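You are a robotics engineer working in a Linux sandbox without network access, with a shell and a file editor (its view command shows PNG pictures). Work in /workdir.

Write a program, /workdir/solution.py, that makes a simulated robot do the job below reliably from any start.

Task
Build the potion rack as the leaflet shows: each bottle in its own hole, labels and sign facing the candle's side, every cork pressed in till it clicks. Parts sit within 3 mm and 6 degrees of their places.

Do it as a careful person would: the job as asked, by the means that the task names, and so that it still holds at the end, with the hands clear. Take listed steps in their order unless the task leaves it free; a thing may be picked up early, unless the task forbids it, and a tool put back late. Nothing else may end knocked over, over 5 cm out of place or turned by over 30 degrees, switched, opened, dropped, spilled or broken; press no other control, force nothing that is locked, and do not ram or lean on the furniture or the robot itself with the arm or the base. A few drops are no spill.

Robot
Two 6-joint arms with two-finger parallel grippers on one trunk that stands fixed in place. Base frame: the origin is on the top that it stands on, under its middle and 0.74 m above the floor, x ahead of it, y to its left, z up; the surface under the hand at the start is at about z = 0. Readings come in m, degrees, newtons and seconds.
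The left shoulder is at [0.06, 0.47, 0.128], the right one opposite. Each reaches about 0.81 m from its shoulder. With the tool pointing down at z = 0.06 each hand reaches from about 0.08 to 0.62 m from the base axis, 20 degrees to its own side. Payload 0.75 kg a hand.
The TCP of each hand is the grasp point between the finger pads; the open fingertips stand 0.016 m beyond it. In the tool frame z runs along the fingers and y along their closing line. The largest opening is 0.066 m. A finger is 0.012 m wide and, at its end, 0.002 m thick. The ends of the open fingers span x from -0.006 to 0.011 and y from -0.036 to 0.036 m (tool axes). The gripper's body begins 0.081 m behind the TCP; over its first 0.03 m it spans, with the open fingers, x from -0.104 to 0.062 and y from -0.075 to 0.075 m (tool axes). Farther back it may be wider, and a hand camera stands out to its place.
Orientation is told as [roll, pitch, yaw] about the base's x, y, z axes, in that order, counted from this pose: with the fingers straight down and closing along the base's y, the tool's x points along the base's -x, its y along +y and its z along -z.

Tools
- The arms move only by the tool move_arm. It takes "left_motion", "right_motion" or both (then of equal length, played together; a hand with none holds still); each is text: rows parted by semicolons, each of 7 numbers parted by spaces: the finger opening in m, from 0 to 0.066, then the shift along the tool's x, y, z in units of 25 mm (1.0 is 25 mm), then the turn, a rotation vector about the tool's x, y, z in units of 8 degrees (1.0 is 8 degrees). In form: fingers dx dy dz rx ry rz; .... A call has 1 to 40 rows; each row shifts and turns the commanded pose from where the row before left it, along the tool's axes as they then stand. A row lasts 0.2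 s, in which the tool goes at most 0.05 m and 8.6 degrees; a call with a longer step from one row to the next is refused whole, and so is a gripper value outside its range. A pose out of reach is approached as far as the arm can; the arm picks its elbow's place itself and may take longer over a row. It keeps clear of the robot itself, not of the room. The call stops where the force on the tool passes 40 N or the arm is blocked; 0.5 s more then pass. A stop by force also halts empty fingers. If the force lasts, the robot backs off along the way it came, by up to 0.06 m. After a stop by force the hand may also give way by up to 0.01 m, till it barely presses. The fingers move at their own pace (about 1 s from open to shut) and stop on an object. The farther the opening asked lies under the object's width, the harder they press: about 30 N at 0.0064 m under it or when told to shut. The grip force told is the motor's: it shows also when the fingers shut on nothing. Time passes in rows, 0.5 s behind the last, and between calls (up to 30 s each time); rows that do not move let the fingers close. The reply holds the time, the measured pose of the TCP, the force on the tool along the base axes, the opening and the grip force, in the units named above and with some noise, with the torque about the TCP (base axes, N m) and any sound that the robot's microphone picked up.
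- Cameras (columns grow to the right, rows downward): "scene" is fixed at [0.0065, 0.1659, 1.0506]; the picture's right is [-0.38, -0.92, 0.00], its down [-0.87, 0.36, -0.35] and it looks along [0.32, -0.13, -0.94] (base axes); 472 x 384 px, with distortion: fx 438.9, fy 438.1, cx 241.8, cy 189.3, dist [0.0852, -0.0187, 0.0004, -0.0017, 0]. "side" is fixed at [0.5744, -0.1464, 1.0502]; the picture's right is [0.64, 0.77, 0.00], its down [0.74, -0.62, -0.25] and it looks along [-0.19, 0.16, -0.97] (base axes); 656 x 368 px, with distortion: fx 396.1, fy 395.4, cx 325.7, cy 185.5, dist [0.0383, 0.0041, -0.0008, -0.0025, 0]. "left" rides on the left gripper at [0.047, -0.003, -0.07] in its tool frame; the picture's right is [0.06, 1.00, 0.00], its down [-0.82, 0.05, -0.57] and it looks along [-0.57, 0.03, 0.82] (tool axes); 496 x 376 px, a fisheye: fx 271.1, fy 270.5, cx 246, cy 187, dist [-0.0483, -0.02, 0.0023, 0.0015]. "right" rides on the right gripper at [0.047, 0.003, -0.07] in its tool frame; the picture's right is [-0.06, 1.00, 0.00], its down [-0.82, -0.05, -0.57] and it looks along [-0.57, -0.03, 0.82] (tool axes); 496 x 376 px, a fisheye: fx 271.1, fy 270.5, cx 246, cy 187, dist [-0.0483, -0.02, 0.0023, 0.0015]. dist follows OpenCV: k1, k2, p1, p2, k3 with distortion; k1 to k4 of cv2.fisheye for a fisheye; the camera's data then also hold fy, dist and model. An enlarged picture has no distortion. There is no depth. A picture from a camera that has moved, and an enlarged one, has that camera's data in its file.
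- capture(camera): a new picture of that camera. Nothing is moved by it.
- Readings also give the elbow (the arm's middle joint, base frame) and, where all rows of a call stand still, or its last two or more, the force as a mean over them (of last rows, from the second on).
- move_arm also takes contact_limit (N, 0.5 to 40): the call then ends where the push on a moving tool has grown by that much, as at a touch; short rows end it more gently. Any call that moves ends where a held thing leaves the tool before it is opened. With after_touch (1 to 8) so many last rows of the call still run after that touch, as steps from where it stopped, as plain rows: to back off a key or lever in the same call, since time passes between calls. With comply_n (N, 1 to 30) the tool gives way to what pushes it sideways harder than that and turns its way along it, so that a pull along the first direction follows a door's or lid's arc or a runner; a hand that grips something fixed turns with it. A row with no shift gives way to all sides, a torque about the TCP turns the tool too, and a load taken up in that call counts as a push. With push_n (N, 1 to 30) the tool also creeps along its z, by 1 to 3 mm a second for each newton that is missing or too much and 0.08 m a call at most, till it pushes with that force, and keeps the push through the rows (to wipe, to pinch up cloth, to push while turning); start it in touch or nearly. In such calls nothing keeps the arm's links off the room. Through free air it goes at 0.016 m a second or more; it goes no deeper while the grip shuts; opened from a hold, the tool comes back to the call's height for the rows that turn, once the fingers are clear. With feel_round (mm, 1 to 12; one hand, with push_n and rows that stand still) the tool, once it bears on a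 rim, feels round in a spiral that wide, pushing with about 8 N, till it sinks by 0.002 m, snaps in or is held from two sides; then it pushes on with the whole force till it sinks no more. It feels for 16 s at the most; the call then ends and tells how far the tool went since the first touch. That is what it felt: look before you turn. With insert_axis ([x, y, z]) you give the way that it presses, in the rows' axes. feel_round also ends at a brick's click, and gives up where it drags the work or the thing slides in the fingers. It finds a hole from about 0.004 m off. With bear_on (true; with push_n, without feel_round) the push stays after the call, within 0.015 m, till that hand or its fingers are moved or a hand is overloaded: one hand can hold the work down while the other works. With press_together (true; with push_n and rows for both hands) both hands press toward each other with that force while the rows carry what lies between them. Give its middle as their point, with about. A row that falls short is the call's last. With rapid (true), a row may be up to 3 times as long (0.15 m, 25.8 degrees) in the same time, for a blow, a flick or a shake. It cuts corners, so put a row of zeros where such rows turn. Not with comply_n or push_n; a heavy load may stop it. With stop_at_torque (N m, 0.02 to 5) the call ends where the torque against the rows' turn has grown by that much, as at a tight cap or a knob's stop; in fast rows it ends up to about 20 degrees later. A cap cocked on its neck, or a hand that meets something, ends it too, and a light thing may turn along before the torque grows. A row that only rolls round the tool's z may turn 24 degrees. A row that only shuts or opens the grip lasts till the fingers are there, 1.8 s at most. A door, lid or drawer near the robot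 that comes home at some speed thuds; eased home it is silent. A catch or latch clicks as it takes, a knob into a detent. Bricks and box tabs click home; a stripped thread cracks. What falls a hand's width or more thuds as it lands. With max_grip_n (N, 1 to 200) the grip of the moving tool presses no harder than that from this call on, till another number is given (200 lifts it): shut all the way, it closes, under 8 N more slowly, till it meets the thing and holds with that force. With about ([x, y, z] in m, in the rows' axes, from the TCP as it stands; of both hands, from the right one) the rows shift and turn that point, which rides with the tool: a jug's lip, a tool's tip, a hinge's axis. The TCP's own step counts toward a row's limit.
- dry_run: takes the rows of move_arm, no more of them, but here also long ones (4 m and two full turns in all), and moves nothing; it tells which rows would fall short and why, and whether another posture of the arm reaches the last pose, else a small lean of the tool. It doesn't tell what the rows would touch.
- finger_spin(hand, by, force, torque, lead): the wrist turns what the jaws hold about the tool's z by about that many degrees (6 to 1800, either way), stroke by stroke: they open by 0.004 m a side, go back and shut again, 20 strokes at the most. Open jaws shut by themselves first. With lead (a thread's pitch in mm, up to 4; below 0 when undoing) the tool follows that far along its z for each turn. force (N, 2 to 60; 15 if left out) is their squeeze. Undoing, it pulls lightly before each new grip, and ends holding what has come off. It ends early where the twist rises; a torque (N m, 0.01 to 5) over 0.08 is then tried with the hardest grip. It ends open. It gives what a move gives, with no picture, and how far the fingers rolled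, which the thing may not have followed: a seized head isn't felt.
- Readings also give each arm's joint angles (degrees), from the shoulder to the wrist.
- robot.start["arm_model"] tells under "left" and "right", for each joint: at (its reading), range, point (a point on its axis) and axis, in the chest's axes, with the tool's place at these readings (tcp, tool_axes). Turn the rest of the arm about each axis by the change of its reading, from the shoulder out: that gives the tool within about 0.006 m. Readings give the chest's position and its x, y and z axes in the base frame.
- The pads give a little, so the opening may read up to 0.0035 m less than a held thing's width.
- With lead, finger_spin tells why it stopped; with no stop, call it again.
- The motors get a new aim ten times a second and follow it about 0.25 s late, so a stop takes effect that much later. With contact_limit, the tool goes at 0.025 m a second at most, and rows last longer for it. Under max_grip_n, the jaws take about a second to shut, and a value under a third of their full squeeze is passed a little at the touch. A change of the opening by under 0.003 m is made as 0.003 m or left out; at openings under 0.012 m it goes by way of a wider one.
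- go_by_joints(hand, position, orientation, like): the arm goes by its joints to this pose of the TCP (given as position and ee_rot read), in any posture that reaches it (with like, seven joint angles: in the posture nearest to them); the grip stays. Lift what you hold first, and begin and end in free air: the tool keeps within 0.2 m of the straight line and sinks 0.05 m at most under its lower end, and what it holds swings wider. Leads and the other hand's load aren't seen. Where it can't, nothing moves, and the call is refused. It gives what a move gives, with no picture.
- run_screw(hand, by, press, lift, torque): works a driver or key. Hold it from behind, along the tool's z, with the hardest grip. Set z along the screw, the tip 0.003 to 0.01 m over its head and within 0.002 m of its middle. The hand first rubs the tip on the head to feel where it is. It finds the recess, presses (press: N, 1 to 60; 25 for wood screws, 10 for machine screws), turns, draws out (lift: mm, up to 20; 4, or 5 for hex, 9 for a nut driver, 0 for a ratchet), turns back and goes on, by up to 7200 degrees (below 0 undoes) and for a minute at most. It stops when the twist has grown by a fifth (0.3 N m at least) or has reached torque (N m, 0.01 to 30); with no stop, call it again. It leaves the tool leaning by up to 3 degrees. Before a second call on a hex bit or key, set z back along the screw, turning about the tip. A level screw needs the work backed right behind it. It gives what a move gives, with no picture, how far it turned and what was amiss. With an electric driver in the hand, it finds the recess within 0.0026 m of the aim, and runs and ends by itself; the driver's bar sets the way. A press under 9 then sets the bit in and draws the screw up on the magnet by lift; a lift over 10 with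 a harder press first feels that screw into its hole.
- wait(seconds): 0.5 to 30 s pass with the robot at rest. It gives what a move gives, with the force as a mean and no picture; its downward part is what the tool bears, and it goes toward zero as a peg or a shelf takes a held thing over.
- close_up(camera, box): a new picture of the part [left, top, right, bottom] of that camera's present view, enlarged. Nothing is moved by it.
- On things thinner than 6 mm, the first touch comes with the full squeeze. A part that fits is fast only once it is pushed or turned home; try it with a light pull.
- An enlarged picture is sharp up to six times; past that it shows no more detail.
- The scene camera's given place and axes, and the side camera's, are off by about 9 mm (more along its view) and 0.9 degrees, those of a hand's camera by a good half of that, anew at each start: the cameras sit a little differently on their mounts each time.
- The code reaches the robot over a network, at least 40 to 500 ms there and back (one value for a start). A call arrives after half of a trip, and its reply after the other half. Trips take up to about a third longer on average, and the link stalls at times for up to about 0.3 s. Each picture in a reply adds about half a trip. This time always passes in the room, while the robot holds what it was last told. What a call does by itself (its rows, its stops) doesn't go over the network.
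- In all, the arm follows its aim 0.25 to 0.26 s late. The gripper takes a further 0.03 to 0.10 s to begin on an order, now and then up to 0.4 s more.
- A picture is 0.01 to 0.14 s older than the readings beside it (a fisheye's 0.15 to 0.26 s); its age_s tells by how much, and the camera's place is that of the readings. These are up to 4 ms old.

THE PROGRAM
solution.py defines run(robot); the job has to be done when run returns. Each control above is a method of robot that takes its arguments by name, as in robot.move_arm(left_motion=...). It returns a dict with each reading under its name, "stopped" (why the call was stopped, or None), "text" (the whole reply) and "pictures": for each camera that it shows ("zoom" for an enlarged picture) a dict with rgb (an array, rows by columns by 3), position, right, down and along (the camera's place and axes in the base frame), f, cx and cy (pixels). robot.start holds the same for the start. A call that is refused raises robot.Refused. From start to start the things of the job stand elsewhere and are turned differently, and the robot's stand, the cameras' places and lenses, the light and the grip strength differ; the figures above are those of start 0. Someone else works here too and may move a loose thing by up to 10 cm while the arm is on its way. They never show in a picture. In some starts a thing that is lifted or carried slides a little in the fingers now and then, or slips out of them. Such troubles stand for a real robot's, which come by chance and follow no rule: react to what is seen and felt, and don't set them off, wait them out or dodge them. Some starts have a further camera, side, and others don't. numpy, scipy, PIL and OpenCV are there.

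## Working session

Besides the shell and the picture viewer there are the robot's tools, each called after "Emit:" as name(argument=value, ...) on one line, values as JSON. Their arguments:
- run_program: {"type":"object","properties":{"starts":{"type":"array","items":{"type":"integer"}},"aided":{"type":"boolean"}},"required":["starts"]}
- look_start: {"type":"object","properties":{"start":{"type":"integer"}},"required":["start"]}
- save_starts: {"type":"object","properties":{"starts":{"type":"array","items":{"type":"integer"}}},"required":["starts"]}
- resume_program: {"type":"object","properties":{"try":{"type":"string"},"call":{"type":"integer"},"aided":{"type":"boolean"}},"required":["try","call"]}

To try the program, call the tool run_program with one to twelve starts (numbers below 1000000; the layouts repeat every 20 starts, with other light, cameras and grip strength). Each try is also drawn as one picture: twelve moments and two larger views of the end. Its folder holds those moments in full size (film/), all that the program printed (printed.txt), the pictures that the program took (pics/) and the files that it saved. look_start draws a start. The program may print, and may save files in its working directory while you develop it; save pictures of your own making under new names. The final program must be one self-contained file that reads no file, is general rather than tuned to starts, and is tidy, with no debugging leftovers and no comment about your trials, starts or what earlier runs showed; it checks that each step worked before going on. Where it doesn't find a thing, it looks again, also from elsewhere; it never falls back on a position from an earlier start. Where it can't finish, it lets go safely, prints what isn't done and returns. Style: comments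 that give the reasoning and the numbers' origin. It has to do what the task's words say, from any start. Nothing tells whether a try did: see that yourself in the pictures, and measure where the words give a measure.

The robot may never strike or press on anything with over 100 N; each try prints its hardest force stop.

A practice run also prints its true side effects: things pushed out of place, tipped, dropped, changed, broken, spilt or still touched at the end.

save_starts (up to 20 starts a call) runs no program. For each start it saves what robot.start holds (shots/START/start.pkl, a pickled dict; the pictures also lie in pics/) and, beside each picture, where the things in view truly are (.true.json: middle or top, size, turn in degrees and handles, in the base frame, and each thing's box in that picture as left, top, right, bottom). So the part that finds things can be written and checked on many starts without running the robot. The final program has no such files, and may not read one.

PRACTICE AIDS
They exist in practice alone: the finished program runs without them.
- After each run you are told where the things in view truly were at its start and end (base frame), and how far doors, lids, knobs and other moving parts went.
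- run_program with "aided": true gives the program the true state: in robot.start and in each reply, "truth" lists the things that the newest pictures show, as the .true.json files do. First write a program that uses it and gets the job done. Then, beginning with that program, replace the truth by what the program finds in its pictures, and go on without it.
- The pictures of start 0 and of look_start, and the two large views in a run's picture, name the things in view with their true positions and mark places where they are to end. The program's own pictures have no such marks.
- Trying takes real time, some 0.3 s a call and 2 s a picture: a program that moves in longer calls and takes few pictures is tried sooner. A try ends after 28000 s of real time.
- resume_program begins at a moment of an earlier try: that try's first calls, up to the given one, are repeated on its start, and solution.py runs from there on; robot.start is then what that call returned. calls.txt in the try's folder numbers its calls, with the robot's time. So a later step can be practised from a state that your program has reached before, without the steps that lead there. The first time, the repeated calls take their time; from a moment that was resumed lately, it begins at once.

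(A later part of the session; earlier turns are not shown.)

```bash
cd /workdir; cat src/40_vision.py src/50_arm.py
```

```text
# ------------------------------------------------------------------ fitting shapes to pictures

OPPONENT = np.array([[1 / 3, 1 / 3, 1 / 3], [1, -1, 0], [0.5, 0.5, -1]], np.float32)


def ramp(x, zero, one):
    return np.clip((x - zero) / (one - zero), 0, 1)


def tone_map(rgb, name):
    """Colours are told by u = log(red / green) and v = log(blue / green), which shading leaves alone. With the
    board balanced to BOARD_RGB, wood of any shade lies near u + 0.3 v = 0.2, v < -0.25."""
    log = np.log(rgb + 4)
    u, v, light = log[..., 0] - log[..., 1], log[..., 2] - log[..., 1], rgb.mean(-1)
    return {
        "red": lambda: ramp(u + 0.5 * v, 0.36, 0.52) * ramp(v, 0.1, -0.05) * ramp(u, 0.55, 0.7),
        "green": lambda: ramp(u + 0.3 * v, 0.0, -0.14) * ramp(v, -0.2, -0.35),
        "blue": lambda: ramp(v - u, -0.2, 0.0) * ramp(u, 0.2, 0.1) * ramp(light, 25, 35),
        "purple": lambda: ramp(v + 0.5 * u, 0.16, 0.32) * ramp(v, -0.15, -0.03) * ramp(u, 0.25, 0.35),
        "orange": lambda: ramp(u + 0.3 * v, 0.29, 0.38) * ramp(v, -0.4, -0.55) * ramp(u + 0.5 * v, 0.6, 0.45),
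        "flame": lambda: ramp(v, -0.8, -1.0) * ramp(u, 0.8, 0.65) * ramp(u, 0.25, 0.35) * ramp(light, 35, 50),
        "tan": lambda: ramp(np.abs(u + 0.3 * v - 0.17), 0.2, 0.13) * ramp(v, -0.28, -0.38),
        "slate": lambda: ramp(v, -0.3, -0.15) * ramp(light, 18, 32) * ramp(np.abs(u - 0.28), 0.25, 0.15),
        "black": lambda: ramp(rgb[..., 0], 90, 55),
    }[name]().astype(np.float32)


class View:
    """An enlarged (so undistorted) picture, and the pose of its camera in the frame that the fits are made in."""

    def __init__(self, picture, T, white=(1, 1, 1), scale=1.0):
        self.picture, self.white, self.scale = picture, white, scale
        rgb = cv2.resize(picture["rgb"].astype(np.float32), None, fx=scale, fy=scale, interpolation=cv2.INTER_AREA)
        self.f, self.centre = picture["f"] * scale, np.array([picture["cx"], picture["cy"]]) * scale - 0.5
        self.rgb = rgb / np.float32(white)
        self.size = np.array(self.rgb.shape[1::-1])
        self.colour = cv2.GaussianBlur(self.rgb, (0, 0), 0.6) @ OPPONENT.T
        self.T, self.tones = T, {}

    def reduced(self, scale):
        return self if scale == 1 else View(self.picture, self.T, self.white, self.scale * scale)

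    def widened(self):
        """The same camera with a picture three times as wide, for geometry only."""
        wide = copy.copy(self)
        wide.size, wide.centre = 3 * self.size, self.centre + self.size
        return wide

    def project(self, points):
        local = apply(inv(self.T), points)
        return local[..., :2] / np.maximum(local[..., 2:], 1e-3) * self.f + self.centre

    def depth(self, point):
        return (point - self.T[:3, 3]) @ self.T[:3, 2]

    def ray(self, pixel):
        pixel = np.asarray(pixel, float)
        return np.concatenate([(pixel - self.centre) / self.f, np.ones(pixel.shape[:-1] + (1,))], -1) @ self.T[:3, :3].T

    def at_height(self, pixel, z):
        ray = self.ray(pixel)
        return self.T[:3, 3] + ray * (z - self.T[2, 3]) / ray[..., 2:]

    def inside(self, pixels, border=0):
        return np.all((pixels >= border) & (pixels <= self.size - 1 - border), axis=-1)

    def tone(self, name):
        """How well each pixel has that colour, from 0 to 1."""
        if name not in self.tones:
            self.tones[name] = tone_map(cv2.GaussianBlur(self.rgb, (0, 0), 1.0), name)
        return self.tones[name]


def sample(image, pixels):
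    pixels = np.asarray(pixels, np.float32)
    flat = pixels.reshape(len(pixels), -1, 2)
    values = cv2.remap(image, flat[..., 0], flat[..., 1], cv2.INTER_LINEAR, borderMode=cv2.BORDER_REPLICATE)
    return values.reshape(pixels.shape[:-1] + image.shape[2:])


def unseen(view, points, others, margin=1.5 * MM):
    """Which points lie behind one of the others, a list of (shape, pose)."""
    hidden = np.zeros(len(points), bool)
    eye, rays = view.T[:3, 3], unit(points - view.T[:3, 3])
    for shape, T in others:
        to_middle = apply(T, shape.middle) - eye
        near = np.linalg.norm(np.cross(rays, to_middle), axis=1) < shape.radius + 2 * margin
        if near.any():
            hidden[near] |= shape.hides(apply(inv(T), eye), apply(inv(T), points[near]), margin)
    return hidden


class Outline:
    """Points along those edges of a shape that a view shows."""

    def __init__(self, view, shape, T, others=(), count=260):
        E = shape.edges
        eye = apply(inv(T), view.T[:3, 3])
        # A face that is seen almost edge on only mirrors what lies behind it.
        front1, front2 = (np.sum(unit(eye - E[:, :3]) * E[:, k:k + 3], 1) > 0.04 for k in (6, 9))
        a, b = view.project(apply(T, E[:, :3])), view.project(apply(T, E[:, 3:6]))
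        ahead = np.minimum(view.depth(apply(T, E[:, :3])), view.depth(apply(T, E[:, 3:6]))) > 0.01
        framed = np.all((np.maximum(a, b) > 0) & (np.minimum(a, b) < view.size), axis=1)
        shown = ahead & framed & ((front1 != front2) | (front1 & (E[:, 12] == 0)))
        length = np.where(shown, np.linalg.norm(b - a, axis=1), 0)
        ends = np.cumsum(length)
        pitch = np.clip(ends[-1] / count, 3.0, 9.0)
        along = np.arange(2.0, ends[-1], pitch)
        i = np.searchsorted(ends, along)
        t = 1 - (ends[i] - along) / length[i]
        local = E[i, :3] + t[:, None] * (E[i, 3:6] - E[i, :3])
        lifted = local + 0.3 * MM * unit(E[i, 6:9] + E[i, 9:12])
        pixels = view.project(apply(T, local))
        keep = view.inside(pixels, 3) & ~shape.hides(eye, lifted, -0.05 * MM)
        keep[keep] = ~unseen(view, apply(T, lifted[keep]), others)
        alike = [other for other in others if shape.tone and other[0].tone == shape.tone]    # no edge shows against these
        keep[keep] = ~unseen(view, apply(T, eye + 9 * (local[keep] - eye)), alike)
        i, self.local, self.pixels = i[keep], local[keep], pixels[keep]
        normal = unit(b - a)[i][:, ::-1] * (1, -1)
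        outward = view.project(apply(T, lifted[keep])) - self.pixels
        self.normal = normal * np.where(np.sum(normal * outward, 1) < 0, -1, 1)[:, None]
        self.rim = (front1 != front2)[i]                       # on the silhouette, as against a crease
        self.brink = np.sum(E[i, 6:9] * E[i, 9:12], 1) < -0.99  # of a face, with its own shaded wall perhaps beyond
        self.length = pitch * np.sum(view.depth(apply(T, self.local[self.rim]))) / view.f
        self.tones = E[i, 13].astype(int)
        self.view, self.shape, self.index, self.t = view, shape, i, t[keep]

    def __len__(self):
        return len(self.local)

    def slopes(self, T):
        """How far each point moves along its normal, in pixels, for a nudge of the pose."""
        points = apply(T, self.local)
        local = apply(inv(self.view.T), points)
        z = local[:, 2:]
        across = np.c_[self.normal, -np.sum(self.normal * local[:, :2], 1, keepdims=True) / z] * self.view.f / z
        across = across @ self.view.T[:3, :3].T
        return np.c_[np.cross(points - T[:3, 3], across), across]

    def evidence(self, reach):
        """For each point and each whole-pixel offset along its normal, how much it looks like that edge (0 to 1),
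        and the offset refined to a part of a pixel. Averaging along the edge mutes stripes and dots."""
        steps = np.arange(-reach - 2, reach + 3)
        line = self.pixels[:, None] + steps[:, None] * self.normal[:, None]
        tangent = self.normal[:, None, ::-1] * (1, -1)
        profile = sum(sample(self.view.colour, line + k * tangent) for k in (-2.5, -1.2, 0, 1.2, 2.5)) / 5
        step = np.linalg.norm(profile[:, 2:] - profile[:, :-2], axis=2)
        before, peak, after = step[:, :-2], step[:, 1:-1], step[:, 2:]
        contrast = peak / (profile[:, 2:-2, 0] + 25)
        score = contrast ** 2 / (contrast ** 2 + 0.06 ** 2) * (peak >= before) * (peak > after)
        darker = ramp(profile[:, 4:, 0] / (profile[:, :-4, 0] + 1), 0.8, 0.6)
        for tone in set(self.tones) - {0}:
            own = self.tones == tone
            inner, outer = (sample(self.view.tone(TONES[tone]), line[own, 2:-2] + k * self.normal[own, None])
                            for k in (-2.5, 2.5))
            ends = np.maximum(1 - 0.85 * outer, darker[own] * self.brink[own, None])
            if TONES[tone] == "black":          # shade looks black too, but less so
                ends = 0.4 + 0.6 * ramp((profile[own, 4:, 0] + 3) / (profile[own, :-4, 0] + 3), 1.05, 1.3)
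                ends *= 1 - 0.35 * outer
            score[own] *= np.where(self.rim[own, None], inner * ends, 0.5 * np.minimum(inner, outer))
        fine = 0.5 * (after - before) / np.maximum(2 * peak - before - after, 1e-6)
        return score * self.view.inside(line[:, 2:-2], 1), steps[2:-2] + fine.clip(-0.5, 0.5)

    def slide(self, reach):
        """The shift in the picture, within reach pixels, at which the edges are best met, and how well."""
        score = self.evidence(int(reach * 1.42) + 2)[0].astype(np.float32)
        score = cv2.GaussianBlur(cv2.dilate(score, np.ones((1, 3))), (7, 1), 1.2)
        grid = np.arange(-reach, reach + 1, 1 + reach // 30)
        shifts = np.stack(np.meshgrid(grid, grid), -1).reshape(-1, 2)
        columns = np.rint(self.normal @ shifts.T).astype(int) + score.shape[1] // 2
        total = np.take_along_axis(score, columns, 1).mean(0) * (1 - 0.1 * np.sum(shifts ** 2, 1) / reach ** 2)
        return shifts[total.argmax()], total.max()


class Fit:
    """A shape's pose from the edges in some views. info is what the pictures alone tell about it (an inverse
    covariance), support the share of the silhouette that was found where the pose puts it, and score the same
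    weighed by how clearly and how closely."""

    def __init__(self, shape, guess, cov, views, others=(), start=None, widest=5.0):
        self.T, self.info, self.pull = (guess if start is None else start), np.zeros((6, 6)), np.zeros(6)
        self.support, self.score, self.count, self.cov, self.shape = 0.0, 0.0, 0, cov, shape
        prior = np.linalg.inv(cov)
        for width in np.geomspace(widest, 1, 1 + round(2.5 * math.log(widest))):
            self.outlines = [o for o in (Outline(v, shape, self.T, others) for v in views) if len(o) >= 8]
            if not self.outlines:
                self.support = self.score = 0.0
                return
            J, offset, weight = (np.concatenate(x) for x in zip(*(self.match(o, width) for o in self.outlines)))
            off, d = gap(self.T, guess), np.zeros(6)
            for _ in range(4):
                # Neighbouring points err together, so each counts as if it were good to 1.5 pixels only.
                w = weight / (1 + ((offset - J @ d) / (0.6 * width)) ** 2) / 1.5 ** 2
                self.info = J.T @ (J * w[:, None])
                d = np.linalg.solve(self.info + prior, J.T @ (w * offset) - prior @ off)
            self.T, left = nudge(self.T, d), offset - J @ d
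            self.pull, self.cov = J.T @ (w * left), np.linalg.inv(self.info + prior)
            rim = np.concatenate([o.rim for o in self.outlines])
            self.found = (weight > 0.2) & (np.abs(left) < 1.5)
            self.count, self.support = int(self.found.sum()), self.found[rim].sum() / max(rim.sum(), 12)
            self.score = np.sum((np.sqrt(weight) * np.exp(-left ** 2 / 3))[rim]) / max(rim.sum(), 12)

    def match(self, outline, width):
        score, offset = outline.evidence(int(2.5 * width) + 1)
        best = np.argmax(score * np.exp(-0.5 * (offset / (1.5 * width)) ** 2), 1)
        rows = np.arange(len(best))
        return outline.slopes(self.T), offset[rows, best], score[rows, best]


def locate(shape, guess, cov, views, others=(), starts=None, keep=3):
    """Fit a shape whose pose is known only roughly: first slide each starting pose over the first picture and
    along the line of sight, as far as cov allows, then refine the most promising ones."""
    view, slid = views[0], []
    for T in starts or [guess]:
        outline = Outline(view, shape, T, others, 160)
        if len(outline) < 8:
            continue
        J, middle = outline.slopes(T), apply(T, outline.local.mean(0))
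        reach = int(np.clip(2.5 * np.sqrt(np.percentile(np.sum(J[:, 3:] @ cov[3:, 3:] * J[:, 3:], 1), 80)), 6, 110))
        ray = unit(middle - view.T[:3, 3])
        deep = 2 * math.sqrt(ray @ cov[3:, 3:] @ ray)
        steps = min(3, int(deep * np.percentile(np.abs(J[:, 3:] @ ray), 80) / 4))      # of about 4 pixels
        for k in range(-steps, steps + 1):
            moved = shift(*ray * deep * k / (steps + 0.3)) @ T
            pixels, score = (Outline(view, shape, moved, others, 160) or outline).slide(reach)
            slid.append((score, shift(*view.T[:3, :2] @ pixels * view.depth(middle) / view.f) @ moved, T))
    slid.sort(key=lambda s: -s[0])
    best = None
    for start, T, widest in [(start, T, 4) for _, start, T in slid[:keep]] + [(guess, guess, 5), (guess, guess, 16)]:
        fit = Fit(shape, T, cov, views, others, start, widest)
        best = fit if best is None or fit.score > best.score else best
        if best.support > 0.95:
            break
    return best

# ------------------------------------------------------------------ the arms

CHEST = np.array([0, 0, 0.128])
UPPER_ARM, FOREARM, HAND = 0.3059, 0.3, 0.1997      # link lengths out of robot.start["arm_model"]
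LINK = np.array([[0, 0, 1.0], [0, 1, 0], [-1, 0, 0]])
# Joints as used here: bearing, upper arm's rise, elbow's bend, forearm's roll, wrist's bend, hand's roll. The
# limits are the left arm's. They keep some degrees inside the arm's own, off the trunk (which the arm meets at a
# bearing of -77), and off the straight elbow and wrist, where control is lost.
LOWEST = np.array([-74, 14, 24, -150, 14, -168])
HIGHEST = np.array([120, 150, 155, 150, 120, 168])
ELBOW_ROOM = 0.07       # an elbow 0.1 m outside its shoulder would touch the wall beside the table
# How far the readings may be off (degrees, mm): joint zeros, sag under the links' weight, the stand, the camera.
ERROR_SIZES = np.r_[[2.0] * 6, [1.0] * 7, 0.5, 0.5, 1.5, 10, 10, 4, [0.6] * 3, 5, 5, 7]
# By how many degrees each joint trails its command when it falls and when it rises; refined as the arm moves.
TRAIL = np.array([[-0.12, 0.1, -0.5, -0.15, -0.2, -0.2], [0.12, 1.8, 0.05, 0.15, 0.2, 0.2]])
YIELD = np.array([0.2, 0.2, 0.2, 1.4, 1.4, 1.4])        # degrees by which each joint gives way to 1 N m


class Failure(Exception):
    """A step did not work; whoever catches this looks again and tries anew, or gives up."""


def must(stopped):
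    if stopped:
        raise Failure(stopped)


def camera_pose(picture):
    return pose(np.array([picture["right"], picture["down"], picture["along"]]).T, picture["position"])


class Arm:
    """One arm. The robot is told poses as its motors read them; all other poses here are true ones, got from the
    readings by way of a model of their errors."""

    def __init__(self, robot, side):
        self.robot, self.side, self.sign = robot, side, 1 if side == "left" else -1
        self.shoulder = CHEST + robot.start["arm_model"][side]["point"][1]
        self.lens = robot.start["pictures"][side]
        self.errors, self.white = np.zeros(len(ERROR_SIZES)), np.ones(3)
        self.note(robot.start)
        self.aim, self.grip, self.trail = self.read, self.opening, TRAIL.copy()
        self.given_mount = inv(self.read) @ camera_pose(self.lens)
        self.home = pose(DOWN, (0.28, 0.37 * self.sign, 0.24))
        self.held = self.grasp = self.hold = None       # the part in the fingers, how it was taken, its pose there
        self.witnessing = None          # while this camera watches the other hand: from this arm's frame to that one's

    def note(self, reply):
        self.reply = reply
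        self.read = pose(rot("zyx", *reply[self.side + "_ee_rot"][::-1]) @ DOWN, reply[self.side + "_position"])
        self.q = self.backward(self.read)
        self.opening, self.force = reply[self.side + "_opening"], np.array(reply[self.side + "_contact_force"])

    def forward(self, q):
        elbow, wrist = self.joints_at(q)
        R = rot("zyxyx", q[0], q[2] - q[1], *q[3:]) @ LINK
        return pose(R, wrist + HAND * R[:, 2])

    def joints_at(self, q):
        elbow = self.shoulder + UPPER_ARM * rot("zy", q[0], -q[1])[:, 0]
        return elbow, elbow + FOREARM * rot("zy", q[0], q[2] - q[1])[:, 0]

    def backward(self, T):
        """The joint readings for a pose, or for a stack of poses."""
        (x, y, z), tool = (T[..., :3, 3] - HAND * T[..., :3, 2] - self.shoulder).T, T[..., :3, :3].T
        cosine = (x * x + y * y + z * z - UPPER_ARM ** 2 - FOREARM ** 2) / (2 * UPPER_ARM * FOREARM)
        bearing, bend = np.arctan2(y, x), np.arccos(np.clip(cosine, -1, 1))
        rise = np.arctan2(z, np.hypot(x, y)) + np.arctan2(FOREARM * np.sin(bend), UPPER_ARM + FOREARM * np.cos(bend))
        c, s = np.cos(bearing), np.sin(bearing)
        out, side = c * tool[:, 0] + s * tool[:, 1], c * tool[:, 1] - s * tool[:, 0]
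        c, s = np.cos(bend - rise), np.sin(bend - rise)
        along, up = c * out - s * tool[:, 2], s * out + c * tool[:, 2]      # the tool's axes in the forearm's
        return np.degrees([bearing, rise, bend, np.arctan2(side[2], -up[2]), np.arccos(np.clip(along[2], -1, 1)),
                           np.arctan2(along[1], -along[0])]).T

    def strain(self, T, leeway=0.0):
        """A cost that grows as joints near their limits, and is infinite past them by that share of their margins."""
        q = self.backward(T) * (self.sign, 1, 1, 1, 1, 1)
        outward = UPPER_ARM * np.cos(np.radians(q[..., 1:2])) * np.sin(np.radians(q[..., :1]))
        spare = np.concatenate([np.minimum(q - LOWEST, HIGHEST - q) / (6, 20, 20, 20, 20, 20),
                                (ELBOW_ROOM - outward) / 0.03], -1)
        return np.where(spare.min(-1) > -leeway, np.sum(ramp(spare, 1, 0) ** 2, -1) + 2 * ramp(q[..., 2], 70, 24) ** 2, math.inf)

    def model(self, q, errors=None):
        """The tool's true pose at these joint readings. Each joint sags by the levers of the weights beyond it."""
        e = self.errors if errors is None else errors
        along, across = (self.forward(q)[:3, 2] @ rot("z", q[0]))[:2]
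        upper, fore = np.cos(np.radians([q[1], q[1] - q[2]]))
        sag = [0, e[6] * upper + e[7] * fore + e[8] * along, e[9] * fore + e[10] * along, e[11] * across, e[12] * along, 0]
        R = turn(np.radians(e[13:16]))
        return pose(R, self.shoulder - R @ self.shoulder + e[16:19] * MM) @ self.forward(q + e[:6] + sag)

    def mount(self, errors=None):
        e = self.errors if errors is None else errors
        return nudge(self.given_mount, np.r_[np.radians(e[19:22]), e[22:] * MM])

    def to_read(self, T):
        """What the robot reads when its tool truly is at T."""
        R = T
        for _ in range(3):
            R = T @ inv(self.model(self.backward(R))) @ R
        return R

    @property
    def T(self):
        return self.model(self.q)

    def play(self, aims, grip=None, **options):
        """Take the commanded pose through these, a row each. Tells why the robot stopped, if it did."""
        self.grip = float(np.clip(self.grip if grip is None else grip, 0, 0.066))
        rows = []
        for B in aims:
            for T in line(self.aim, B, 0.045, 8):
                step = inv(self.aim) @ T
                numbers = self.grip, *step[:3, 3] / 0.025, *np.degrees(rotvec(step[:3, :3])) / 8
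                rows.append(" ".join(f"{x:.5f}" for x in numbers))
                self.aim = T
        for i in range(0, len(rows), 40):
            self.note(self.robot.move_arm(**{self.side + "_motion": "; ".join(rows[i:i + 40])}, **options))
            if self.reply["stopped"]:
                self.aim = self.read
                return self.reply["stopped"]
            if "out of reach" in self.reply["text"] or "measured one" in self.reply["text"]:
                self.sync()
                return "out of reach"
        return None

    def sync(self):
        """Make the commanded pose a known one: this is the only call that takes an absolute pose."""
        angles = Rotation.from_matrix(self.read[:3, :3] @ DOWN).as_euler("xyz", degrees=True)
        self.aim = self.read
        self.note(self.robot.go_by_joints(hand=self.side, position=self.read[:3, 3].tolist(), orientation=angles.tolist()))

    def drive(self, path, free=True, **options):
        """Take the joints through these readings. Friction lets each trail its command, so the command leads by
        that much, in the direction in which the joint is going."""
        last, lead, aims = self.q, self.backward(self.aim) - self.q, []
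        run = np.zeros(6)
        for i, q in enumerate(path):
            ahead = path[min(i + 2, len(path) - 1)] - last
            lead = np.where(np.abs(ahead) < 0.06, lead, np.where(ahead > 0, self.trail[1], self.trail[0]))
            run = np.where(run * (q - last) < 0, 0, run) + q - last
            aims.append(self.forward(q + lead))
            last = q
        stopped = self.play(aims + aims[-1:], **options)
        lag = self.backward(self.aim) - self.q
        if not stopped and free:
            self.trail += 0.3 * np.array([run < -1, run > 1]) * np.clip(lag - self.trail, -0.8, 0.8)
        return stopped

    def joints_for(self, T):
        return self.backward(self.to_read(T))

    def move(self, T, step=0.01, **options):
        """Go straight to a true pose."""
        return self.drive([self.joints_for(P) for P in line(self.T, T, step, 5)], **options)

    def follow(self, legs):
        """Go along lists of true poses, with a still row after each so that the corners aren't cut."""
        return self.drive([self.joints_for(T) for leg in legs for T in leg + leg[-1:] * (len(leg) > 1)])

    def levers(self, point, q):
        """How far a point of the tool frame moves for a degree of each joint."""
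        at = apply(self.model(q), point)
        return np.array([apply(self.model(q + d), point) - at for d in 0.1 * np.eye(6)]).T / 0.1

    def joint_steps(self, point, target):
        """By how much the three big joints must turn to bring a point of the tool frame to a target."""
        q = self.q.copy()
        for _ in range(2):
            J = self.levers(point, q)[:, :3]
            q[:3] += np.linalg.solve(J, target - apply(self.model(q), point))
        return (q - self.q)[:3], J

    def pressing(self):
        """How far the command lies beyond the tool, past what friction explains. Each mm is about a newton."""
        lag = self.backward(self.aim) - self.q
        return distance_between(self.forward(self.q + lag - lag.clip(*self.trail)), self.forward(self.q))

    def steer(self, point, target, within, height):
        """Bring a point of the tool frame to a target, within tolerances sideways and in height. Only the big
        joints are used, since those of the wrist stick and then jump by 2 mm."""
        for self.count in range(16):
            error = target - apply(self.T, point)
            if math.hypot(*error[:2]) < within and abs(error[2]) < height:
                return True
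            if self.pressing() > 0.008:
                break
            steps, J = self.joint_steps(point, target)
            if abs(steps[1]) * np.linalg.norm(J[:, 1]) < height:     # the shoulder has the most slack: spare it
                steps = np.insert(np.linalg.lstsq(J[:, ::2] * [[1], [1], [0.2]], error * (1, 1, 0.2))[0], 1, 0)
            steps = np.r_[steps * (np.abs(steps) * np.linalg.norm(J, axis=0) > 0.5 * within), 0, 0, 0]
            aim, way = self.backward(self.aim), np.sign(steps)
            slack = np.maximum(way * (self.q + np.where(way > 0, self.trail[1], self.trail[0]) - aim), 0)
            if self.play([self.forward(aim + 0.7 * steps + 0.5 * way * slack)]):
                break
        return False

    def push_joints(self, steps, rows=1, share=0.5):
        """Turn joints by small steps, and by a share of the slack if they aren't yet pulling that way."""
        aim, way = self.backward(self.aim), np.sign(steps)
        aim += share * way * np.maximum(way * (self.q + np.where(way > 0, self.trail[1], self.trail[0]) - aim), 0)
        return self.play([self.forward(aim + np.multiply(steps, (i + 1) / rows)) for i in range(rows)])

    def bear_down(self, point, spot, newtons):
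        """Press down harder by so many newtons with a point of the tool, and keep it over a spot. Each joint is asked
        for just its share of a vertical force, since a command straight down would also drag sideways."""
        steps = -YIELD * np.degrees(self.levers(point, self.q)[2]) * newtons
        steps[:3] += 0.6 * self.joint_steps(point, np.r_[spot[:2], apply(self.T, point)[2]])[0]
        return self.push_joints(steps * (np.abs(steps) > 0.015), 2)

    def line_up(self, point, target, within, above):
        for self.count in range(24):
            steps, J = self.joint_steps(point, target)
            lever = np.linalg.norm(J, axis=0)
            steps[1] += above / lever[1]
            off = np.abs(steps) * np.linalg.norm(np.cross(J.T, J[:, 1] / lever[1]), axis=1) > within
            off[1] = steps[1] * lever[1] < -1.5 * MM or steps[1] * lever[1] > 0.7 * above
            if not off.any():
                return True
            self.push_joints(np.r_[0.7 * steps * off, 0, 0, 0])
        return False

    def fingers(self, opening):
        self.play([self.aim] * 3, opening)

    def grips(self, width):
        """Whether something that wide is between the shut fingers; the pads give by 1 to 2 mm."""
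        return abs(self.opening - width + 1.2 * MM) < min(3 * MM, 0.45 * width)

    def box_for(self, low, high):
        """The box in the fisheye picture whose corners, once undistorted, span from low to high (as tangents)."""
        lens = self.lens
        K, dist = np.array([[lens["f"], 0, lens["cx"]], [0, lens["fy"], lens["cy"]], [0, 0, 1.0]]), np.array(lens["dist"], float)
        asked, size = np.array([low, high]), np.array(lens["rgb"].shape[1::-1])
        for _ in range(6):
            box = cv2.fisheye.distortPoints(asked[None], K, dist)[0].clip([[0, 0], [30, 30]], [size - 30, size])
            got = cv2.fisheye.undistortPoints(np.array([list(itertools.product(*box.T))]), K, dist)[0]
            asked += 0.5 * np.clip([low - got.min(0), high - got.max(0)], -0.3, 0.3)
        return np.r_[box[0], np.maximum(box[1], box[0] + 30)]

    def look(self, points=None, margin=0.0):
        """An enlarged picture of these points with a margin (m) round them, or of all that lies before the fingers."""
        self.note(self.robot.wait(seconds=0.5))         # the joints creep, so the readings must be fresh
        box = np.array([75, 0, 420, 200])
        if points is not None:
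            local = apply(inv(self.T @ self.mount()), np.reshape(points, (-1, 3)))
            depth = np.maximum(local[:, 2:], 0.03)
            low, high = (((local[:, :2] + k * margin) / depth).clip((-1.3, -0.85), (1.3, 0.85)) for k in (-1, 1))
            box = self.box_for(low.min(0), high.max(0))
        picture = self.robot.close_up(camera=self.side, box=[int(x) for x in box])["pictures"]["zoom"]
        # The picture's axes are told more finely than the tool's, but its place has another bias than the tool's.
        self.q = self.backward(pose((camera_pose(picture) @ inv(self.given_mount))[:3, :3], self.read[:3, 3]))
        # The shapes are good to 0.2 mm, which is to stay within a pixel.
        scale = 1.0 if points is None else min(1.0, 5000 * np.median(depth) / picture["f"])
        view = View(picture, self.T @ self.mount(), self.white, scale)
        view.side, view.q, view.opening, view.mount = self.side, self.q, self.opening, self.mount()
        return view

    def eye_on(self, point, R, distance, off=12):
        """The tool pose, turned as R, at which the camera has a point so many degrees off the tool's direction."""
        return pose(R, point - R @ (rot("y", -off)[:, 2] * distance + self.mount()[:3, 3]))
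```

```bash
cd /workdir; cat src/55_calibrate.py src/60_room.py src/62_kinds.py src/70_bench.py
```

```text
# ------------------------------------------------------------------ finding the readings' errors

def fingers_in(view):
    """The fingers as they hide things in this view."""
    return fingers_shape(view.opening), view.T @ inv(view.mount)


class Calibration:
    """Fits both arms' error models, and the kit's x, y and yaw, to sightings of the fingers and of the kit."""

    def __init__(self, arms, rough):
        self.arms, self.rough, self.sightings = arms, rough, []
        self.sizes = np.r_[ERROR_SIZES, ERROR_SIZES, 25, 25, 4]
        self.x, self.cov = np.zeros(len(self.sizes)), np.diag(self.sizes ** 2)

    def plinth(self, x):
        return nudge(self.rough, np.r_[0, 0, math.radians(x[-1]), x[-3:-1] * MM, 0])

    def own(self, arm):
        return np.arange(len(ERROR_SIZES)) + len(ERROR_SIZES) * self.arms.index(arm)

    def expected(self, arm, q, x):
        """The kit's pose in the camera's frame or, with no joint readings given, that of the fingers."""
        errors = x[self.own(arm)]
        return inv(arm.mount(errors)) @ (np.eye(4) if q is None else inv(arm.model(q, errors)) @ self.plinth(x))

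    def slopes(self, arm, q, eye):
        """How the thing seems to move, in front of a camera at eye, when each unknown grows by one."""
        J, now = np.zeros((6, len(self.x))), eye @ self.expected(arm, q, self.x)
        for i in [*self.own(arm), -3, -2, -1]:
            J[:, i] = gap(eye @ self.expected(arm, q, self.x + 0.01 * np.eye(len(self.x))[i]), now) / 0.01
        return J

    def sight(self, arm, view, shape, q, others=(), start=None, least=0.7):
        """Look for the kit or the fingers in a view, and keep the sighting if it is a clear one."""
        T, J = view.T @ self.expected(arm, q, self.x), self.slopes(arm, q, view.T)
        noise = about(spread(0.06, 0.2), view.T, T)
        fit = locate(shape, T, 3 * (J @ self.cov @ J.T + noise), [view], others, None if start is None else [start])
        snap(fit, 'cal')
        print('   cal', arm.side, q is None, round(fit.support, 2), fit.count, fmt(gap(fit.T, T)))
        if fit.support < least or fit.count < 40:
            return False
        soften = np.linalg.inv(np.eye(6) + fit.info @ noise)
        self.sightings.append((arm, q, view.T, fit.T, soften @ fit.info, soften @ fit.pull))
        self.solve()
        return True

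    def solve(self):
        for _ in range(2):
            A = np.diag(self.sizes ** -2.0)
            b = -A @ self.x
            for arm, q, eye, seen, info, pull in self.sightings:
                off = gap(eye @ self.expected(arm, q, self.x), seen)
                J, weight = self.slopes(arm, q, eye), 1 / math.sqrt(1 + off @ info @ off / 30)
                A += weight * J.T @ info @ J
                b += weight * J.T @ (pull - info @ off)
            self.cov = np.linalg.inv(A)
            self.x = self.x + self.cov @ b
        for arm in self.arms:
            arm.errors = self.x[self.own(arm)]

# ------------------------------------------------------------------ keeping clear of things

def skin(sections, step):
    """Points, about step mm apart, on the walls between four-cornered sections."""
    points = []
    for low, high in zip(sections, sections[1:]):
        for t in np.linspace(0, 1, 2 + int(np.abs(high - low).max() / step)):
            ring = low + t * (high - low)
            for a, b in zip(ring, np.roll(ring, -1, 0)):
                points += list(np.linspace(a, b, 1 + int(np.linalg.norm(b - a) / step), endpoint=False))
    return np.array(points) * MM


def box_skin(corners, step):
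    low, high = corners[:4], corners[4:]
    return skin([0 * low + low.mean(0), low, high, 0 * high + high.mean(0)], step)


# The gripper's body in the tool frame: rail, camera with its stalk, the larger camera housing, motor and wrist.
BODY = [block(30, 75, -102, -81), block(16, 10, -97, -72, 46), block(22, 30, -132, -86, -84),
        block(38, 30, -225, -102)]
BODY_POINTS = np.concatenate([box_skin(corners, 16) for corners in BODY])
BODY_ROOM = 7 * MM      # the body is farther from what the camera measures than the fingers are, and less well known
HAND_SHAPE = Shape().solid(np.concatenate(BODY + [block(8, 36, 15, 16)])).done()


@functools.lru_cache(maxsize=None)
def hand_points(opening):
    """Points on the hand, and how much more room than the fingertips each of them needs."""
    fingers = np.concatenate([skin(sections[k], step) for sections in finger_sections(opening)
                              for k, step in ((slice(0, 3), 9), (slice(2, 4), 4))])
    return np.r_[fingers, BODY_POINTS], np.r_[ramp(fingers[:, 2], 0, -0.06) * 3 * MM, [BODY_ROOM] * len(BODY_POINTS)]


def stands_shape():
    """The robot's post and the feet of its arms."""
    s = Shape().lathe(52, 0, 52, 20).lathe(45, 0, 45, 900)
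    for y in (-470, 470):
        s.solid(np.r_[np.c_[circle(115, 60, y), [0] * 32], np.c_[circle(80, 60, y), [170] * 32]][::4])
    return s.done()


STANDS = stands_shape(), np.eye(4)


def furniture(plinth):
    """What stands fixed round the plinth, as (shape, pose)."""
    leaflet = Shape().solid([(x, y, z) for y in (-212, 212) for x, z in ((183, -21), (318, 246), (380, -21))])
    holders = Shape()
    for y in (-290, 290):
        holders.solid(block(21, 11, -13, -3, 125, y))
    for y in (-64, 64):
        holders.solid(block(10, 17, -13, -3, 135, y))
    for x, y in itertools.product((-30, 30), (-121, 121)):
        holders.solid(block(17, 4, -13, -5, x, y))
    for y in (-46, 46):
        holders.solid(block(30, 4, -13, -5, -98, y))
    walls = Shape().solid(block(500, 50, -21, 900, 0, -655)).solid(block(50, 700, -21, 900, 450, 0))
    cloths = Shape().solid(block(70, 70, -21, 30, 0, 515)).solid(block(50, 60, -21, 20, 35, -510))
    fixed = leaflet.done(), holders.done(), walls.done(), cloths.done(), PLINTH
    return [(shape, plinth) for shape in fixed] + [STANDS, (BOARD, plinth @ BOARD_AT)]


class Obstacles:
    def __init__(self, things):
        self.things = [(shape, inv(T), *self.bounds(apply(T, shape.points))) for shape, T in things]

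    @staticmethod
    def bounds(points, margin=0.03):
        return points.min(0) - margin, points.max(0) + margin

    def clearance(self, points, room=0.0):
        """The least distance from the points to the table or a thing, told up to about 2 cm."""
        room = np.broadcast_to(room, len(points))
        least, (low, high) = min(0.02, (points[:, 2] - room).min()), self.bounds(points, 0)
        for shape, back, start, end in self.things:
            if np.all(high > start) and np.all(low < end):
                near = np.all((points > start) & (points < end), axis=1)
                if near.any():
                    least = min(least, (shape.distance(apply(back, points[near])) - room[near]).min())
        return least

    def hand(self, T, opening):
        points, room = hand_points(round(opening, 3))
        return self.clearance(apply(T, points), room)


def lifted(arm, T, height):
    """T brought up to a height, and moved sideways as far as the arm's limits demand."""
    steps = np.array(list(itertools.product(np.arange(-15, 16) * 0.01, repeat=2)))
    options = np.tile(raised(T, max(0, height - T[2, 3])), (len(steps), 1, 1))
    options[:, :2, 3] += steps
    return options[np.argmin(arm.strain(options) + 30 * np.linalg.norm(steps, axis=1))] if height else T


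def route(arm, goal, obstacles):
    """Legs of a free way to the goal: up, across by the joints (which also unwinds the wrist), and down."""
    def clearance(poses):
        least = min(obstacles.hand(T, arm.opening) for T in poses)
        if arm.held is not None:
            least = min(least, *(obstacles.clearance(apply(T @ arm.hold, arm.held.kind.skin)) for T in poses))
        return least

    def by_joints(A, B):
        a, b = arm.backward(A), arm.backward(B)
        count = 1 + int(max(np.abs(b - a)[:3].max() / 3, np.abs(b - a).max() / 6))
        return [arm.forward(a + (b - a) * (i + 1) / count) for i in range(count)]

    start, best = arm.T, (-math.inf, None)
    tight = min(clearance([start]), clearance([goal]), 4 * MM) - 1 * MM
    for detour, height in itertools.product((False, True), (0, 0.12, 0.16, 0.2, 0.24, 0.28, 0.32)):
        A, B = lifted(arm, start, height), lifted(arm, goal, height)
        stops = [A, lifted(arm, arm.home, height), B] if detour else [A, B]
        legs = [line(start, A, 0.02, 7), *(by_joints(*pair) for pair in zip(stops, stops[1:])), line(B, goal, 0.02, 7)]
        allowed = np.isfinite(arm.strain(np.array(sum(legs, [])), 0.25))
        if not allowed[allowed.argmax():].all():        # it may begin outside the limits, but not leave them
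            continue
        # On the move the arm trails and sags by up to 15 mm.
        spare = min(clearance(sum(legs[1:-1], [A])) - 0.017, clearance(legs[0] + legs[-1]) - tight)
        best = max(best, (spare, legs), key=lambda option: option[0])
        if spare >= 0:
            break
    if best[0] < -0.012:
        raise Failure("no free way for the " + arm.side + " hand")
    return best[1]

# ------------------------------------------------------------------ parts and ways to hold them

PINCH = np.array([2.5, 0, 11]) * MM     # the middle of the patch that grips, 5 mm behind the fingertips
TIPS = np.array([2.8, 0, 16]) * MM      # the middle of the shut fingertips
Grasp = collections.namedtuple("Grasp", "T width cost")        # T is the tool's pose in the part's frame
# What gives a part away in a picture: colours, the point where they centre, their spread (mm), their least share.
Mark = collections.namedtuple("Mark", "tones point size share")
LEANS = np.array([0, 10, -10, 20, -20, 30, -30, 38, -38, 45, -45, 52, -52, 60, -60])
LEVEL = np.array([75, -75, 90, -90, 105, -105])         # for a part that lies
OVER = np.array([120, -120, 135, -135, 145, -145])      # for one that stands on its head


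def grasps(point, yaws, width, leans, cost=0.0, back=0.0):
    """Grasps at a point (mm), closing along the part's y turned by each yaw, and leaning about that line. The
    fingers stay back by so many mm from their usual depth."""
    turns = [rot("zy", yaw, lean) @ DOWN for yaw in yaws for lean in leans]
    return [Grasp(pose(R, np.multiply(point, MM) - R @ (PINCH + back * MM * EZ)), width * MM, cost) for R in turns]


class Kind:
    """entry is how far above its place (mm) a part first meets what takes it, and rests are the ways in which it
    can be at rest, each at several yaws. The shape is the same after each of so many turns about its z."""

    def __init__(self, name, shape, entry, ways, rests, mark, turns):
        self.name, self.shape, self.entry, self.rests, self.mark = name, shape, entry * MM, rests, mark
        self.grasps = [g for g in ways if shape.distance(apply(g.T, BODY_POINTS)).min() > 8 * MM]
        self.turns = np.array([pose(rot("z", 360 * i / turns)) for i in range(turns)])
        self.round, self.flat = turns > 4, np.ptp(shape.points, axis=0)[:2].min() < 0.01
        points = np.r_[shape.edges[:, :3], (shape.edges[:, :3] + shape.edges[:, 3:6]) / 2]
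        self.skin = points[np.unique((points / 0.005).round(), axis=0, return_index=True)[1]]


def any_yaw(R, span=360, step=15):
    return [rot("z", yaw) @ R for yaw in range(0, span, step)]


SIDES, FACES = (0, 180), (90, 270)
UPRIGHT, LYING = np.eye(3), rot("y", 90)
QUARTERS = [pose(R) for R in any_yaw(UPRIGHT, step=90)]
FLAT = [any_yaw(rot("x", 90), step=10), any_yaw(rot("x", -90), step=10)]
END_KIND = Kind("end", END, 9, grasps((0, 0, 65), SIDES, 6, LEANS) + grasps((0, 0, 90), SIDES, 6, LEANS, 1.0), [],
                Mark(["black"], EZ * 0.04, 14, 0.5), 2)
SHELF_KIND = Kind("shelf", SHELF, 96, grasps((0, 0, 1), SIDES, 15, LEANS[:7]), [any_yaw(UPRIGHT, 180, 6)],
                  Mark(["orange"], SHELF.middle, 50, 0.5), 2)
SIGN_KIND = Kind("sign", SIGN, 22, grasps((0, 0, 24), FACES, 4, LEANS), [], Mark(["purple"], SIGN.middle, 40, 0.4), 2)
BOTTLE_KIND = Kind("bottle", BOTTLE, 22, grasps((0, 0, 42), SIDES + FACES, 30, np.r_[LEANS, LEVEL]),
                   [any_yaw(UPRIGHT, 90), any_yaw(LYING)], Mark(COLOURS, EZ * 0.04, 12, 0.05), 4)
CORK_KIND = Kind("cork", CORK, 8, grasps((0, 0, 15), [0], 19, LEANS) + grasps((0, 0, 13), [0], 19, LEVEL)
                 + grasps((0, 0, 9), [0], 19, OVER, back=0.5), [[UPRIGHT], [rot("y", 180)], any_yaw(LYING, step=30)],
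                 Mark(["tan"], CORK.middle, 7, 0.5), 24)
CANDLE_KIND = Kind("candle", CANDLE, 9, grasps((0, 0, 32), [0], 16, np.r_[LEANS, LEVEL], back=1.5),
                   [[UPRIGHT], any_yaw(LYING)], Mark(["flame"], EZ * 0.051, 4, 0.02), 24)


class Part:
    """place is its pose in the finished rack, from the middle of the plinth's top; hosts are the parts that take
    it there, if other than the plinth."""

    def __init__(self, name, kind, place, hosts=(), T=None, colour=None):
        self.name, self.kind, self.shape, self.T, self.colour = name, kind, kind.shape, T, colour
        self.votes, self.last_seen = None, None     # for the label being on each face; where it was before it got lost
        self.place, self.hosts, self.placed = shift(*np.multiply(place, MM)), hosts, False
        self.turns = kind.turns if kind.round else kind.turns[:1]       # in which it may be set in its place

    @property
    def middle(self):
        return apply(self.T, self.shape.middle)

    def label_known(self):
        return self.votes is None or np.sum(self.votes > 0) == 1 or np.sum(self.votes < 0) == 3

    def lose(self):
        self.last_seen, self.T, self.placed = self.middle, None, False


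def kit(plinth):
    """The parts in the leaflet's order. The bottles run from left to right as in COLOURS, 46 mm apart."""
    ends = [Part(name + " end", END_KIND, (12, 97 * side, -9), T=plinth @ END_AT[side])
            for name, side in (("right", -1), ("left", 1))]
    shelf = Part("shelf", SHELF_KIND, (12, 0, 18), ends, plinth @ SHELF_AT)
    bottles = [Part(c + " bottle", BOTTLE_KIND, (12, 69 - 46 * i, 0), [shelf], colour=c)
               for i, c in enumerate(COLOURS)]
    corks = [Part(f"cork of the {b.name}", CORK_KIND, b.place[:3, 3] / MM + (0, 0, 58), [b]) for b in bottles]
    sign = Part("sign", SIGN_KIND, (12, 0, 92), ends, plinth @ SIGN_AT)
    return [*ends, shelf, *bottles, *corks, sign, Part("candle", CANDLE_KIND, (-29, -62, -9))]

# ------------------------------------------------------------------ the bench: what stands where

class Bench:
    def __init__(self, robot):
        self.arms = [Arm(robot, "right"), Arm(robot, "left")]
        self.plinth, self.parts, self.fixed = None, [], [STANDS]

    def lay_out(self, plinth):
        """plinth is where the kit is laid out, and rack where the plinth stands now: it isn't fixed."""
        self.plinth, self.rack, self.parts, self.fixed = plinth, plinth, kit(plinth), furniture(plinth)

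    def place_of(self, part):
        return self.rack @ part.place

    def other(self, arm):
        return self.arms[1 - self.arms.index(arm)]

    def holder(self, part):
        return next((arm for arm in self.arms if arm.held is part), None)

    def ground(self, point):
        """The height of the plinth, the board or the table under a point."""
        for shape, T in ((PLINTH, self.rack), (BOARD, self.plinth @ BOARD_AT)):
            if np.all(np.abs(apply(inv(T), point)[:2]) < shape.points.max(0)[:2]):
                return T[2, 3]
        return 0.0

    def off_rim(self, point):
        """The outward direction if a point is within 35 mm of the board's rim, else None."""
        T = self.plinth @ BOARD_AT
        local = apply(inv(T), point)[:2]
        beyond = np.abs(local) - BOARD.points.max(0)[:2]
        axis = beyond.argmax()
        return T[:3, axis] * np.sign(local[axis]) if abs(beyond[axis]) < 0.035 else None

    def things(self, *but):
        return [(p.shape, p.T) for p in self.parts if p.T is not None and p not in but and not self.holder(p)]

    def loads(self, *but):
        return [(arm.held.shape, arm.T @ arm.hold) for arm in self.arms if arm.held and arm.held not in but]

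    def obstacles(self, arm, *but):
        """What is in a hand's way; with no arm given, all but the hands and their loads."""
        others = [(HAND_SHAPE, self.other(arm).T)] + self.loads(arm.held) if arm else []
        return Obstacles(self.fixed + others + self.things(*but))

    def screens(self, views, *but):
        """All that may hide something in these views."""
        hands = {view.side: fingers_in(view) for view in views}
        hands.update({arm.side: (fingers_shape(arm.opening), arm.T) for arm in self.arms if arm.side not in hands})
        return list(hands.values()) + self.loads(*but) + self.fixed[:2] + self.things(*but)

    def vantage(self, point, distance, slants, worth=lambda sight: 0, *but):
        """The best place from which an empty hand's camera has a free sight of a point, between its open fingers
        and slanting by so many degrees from the vertical, as (arm, tool pose, direction of sight); or None."""
        free = [arm for arm in self.arms if not arm.held]
        options, obstacles = [], self.obstacles(free[0] if len(free) == 1 else None)
        for arm, yaw, slant, off in itertools.product(free, range(0, 360, 20), slants, (30, 10)):
            T = arm.eye_on(point, rot("zy", yaw, off - slant) @ DOWN, distance, off)
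            sight, strain = unit(point - (T @ arm.mount())[:3, 3]), arm.strain(T)
            way = distance_between(T, arm.T) + degrees_between(T, arm.T) / 300
            cost = strain + 2 * np.linalg.norm(T[:2, 3] - arm.shoulder[:2]) + 1.5 * way - worth(sight)
            if strain < 3 and cost < math.inf:
                options.append((cost, arm, T, sight))
        for _, arm, T, sight in sorted(options, key=lambda option: option[0]):
            eye = collections.namedtuple("Eye", "T")(T @ arm.mount())
            if not unseen(eye, point[None], self.fixed[:1] + self.things(*but), 0.015)[0]:
                if min(obstacles.hand(T, 0.066), obstacles.hand(raised(T, -0.03), 0.066)) > 0.012:
                    return arm, T, sight
        return None

    def stand_at(self, vantage):
        arm, T, sight = vantage
        arm.grip = 0.066
        self.travel(arm, T)
        return arm, sight

    def missing(self):
        return [part for part in self.parts if part.T is None]

    def is_vacant(self, point):
        return Obstacles(self.things()).clearance(point[None]) > 0

    def travel(self, arm, goal):
        """Take one arm to a pose, with the other one out of the way unless it holds something."""
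        other = self.other(arm)
        if not other.held and distance_between(other.T, other.home) > 0.05:
            self.go(other, other.home)
        self.go(arm, goal)

    def go(self, arm, goal):
        arm.witnessing = None
        must(arm.follow(route(arm, goal, self.obstacles(arm))))
```

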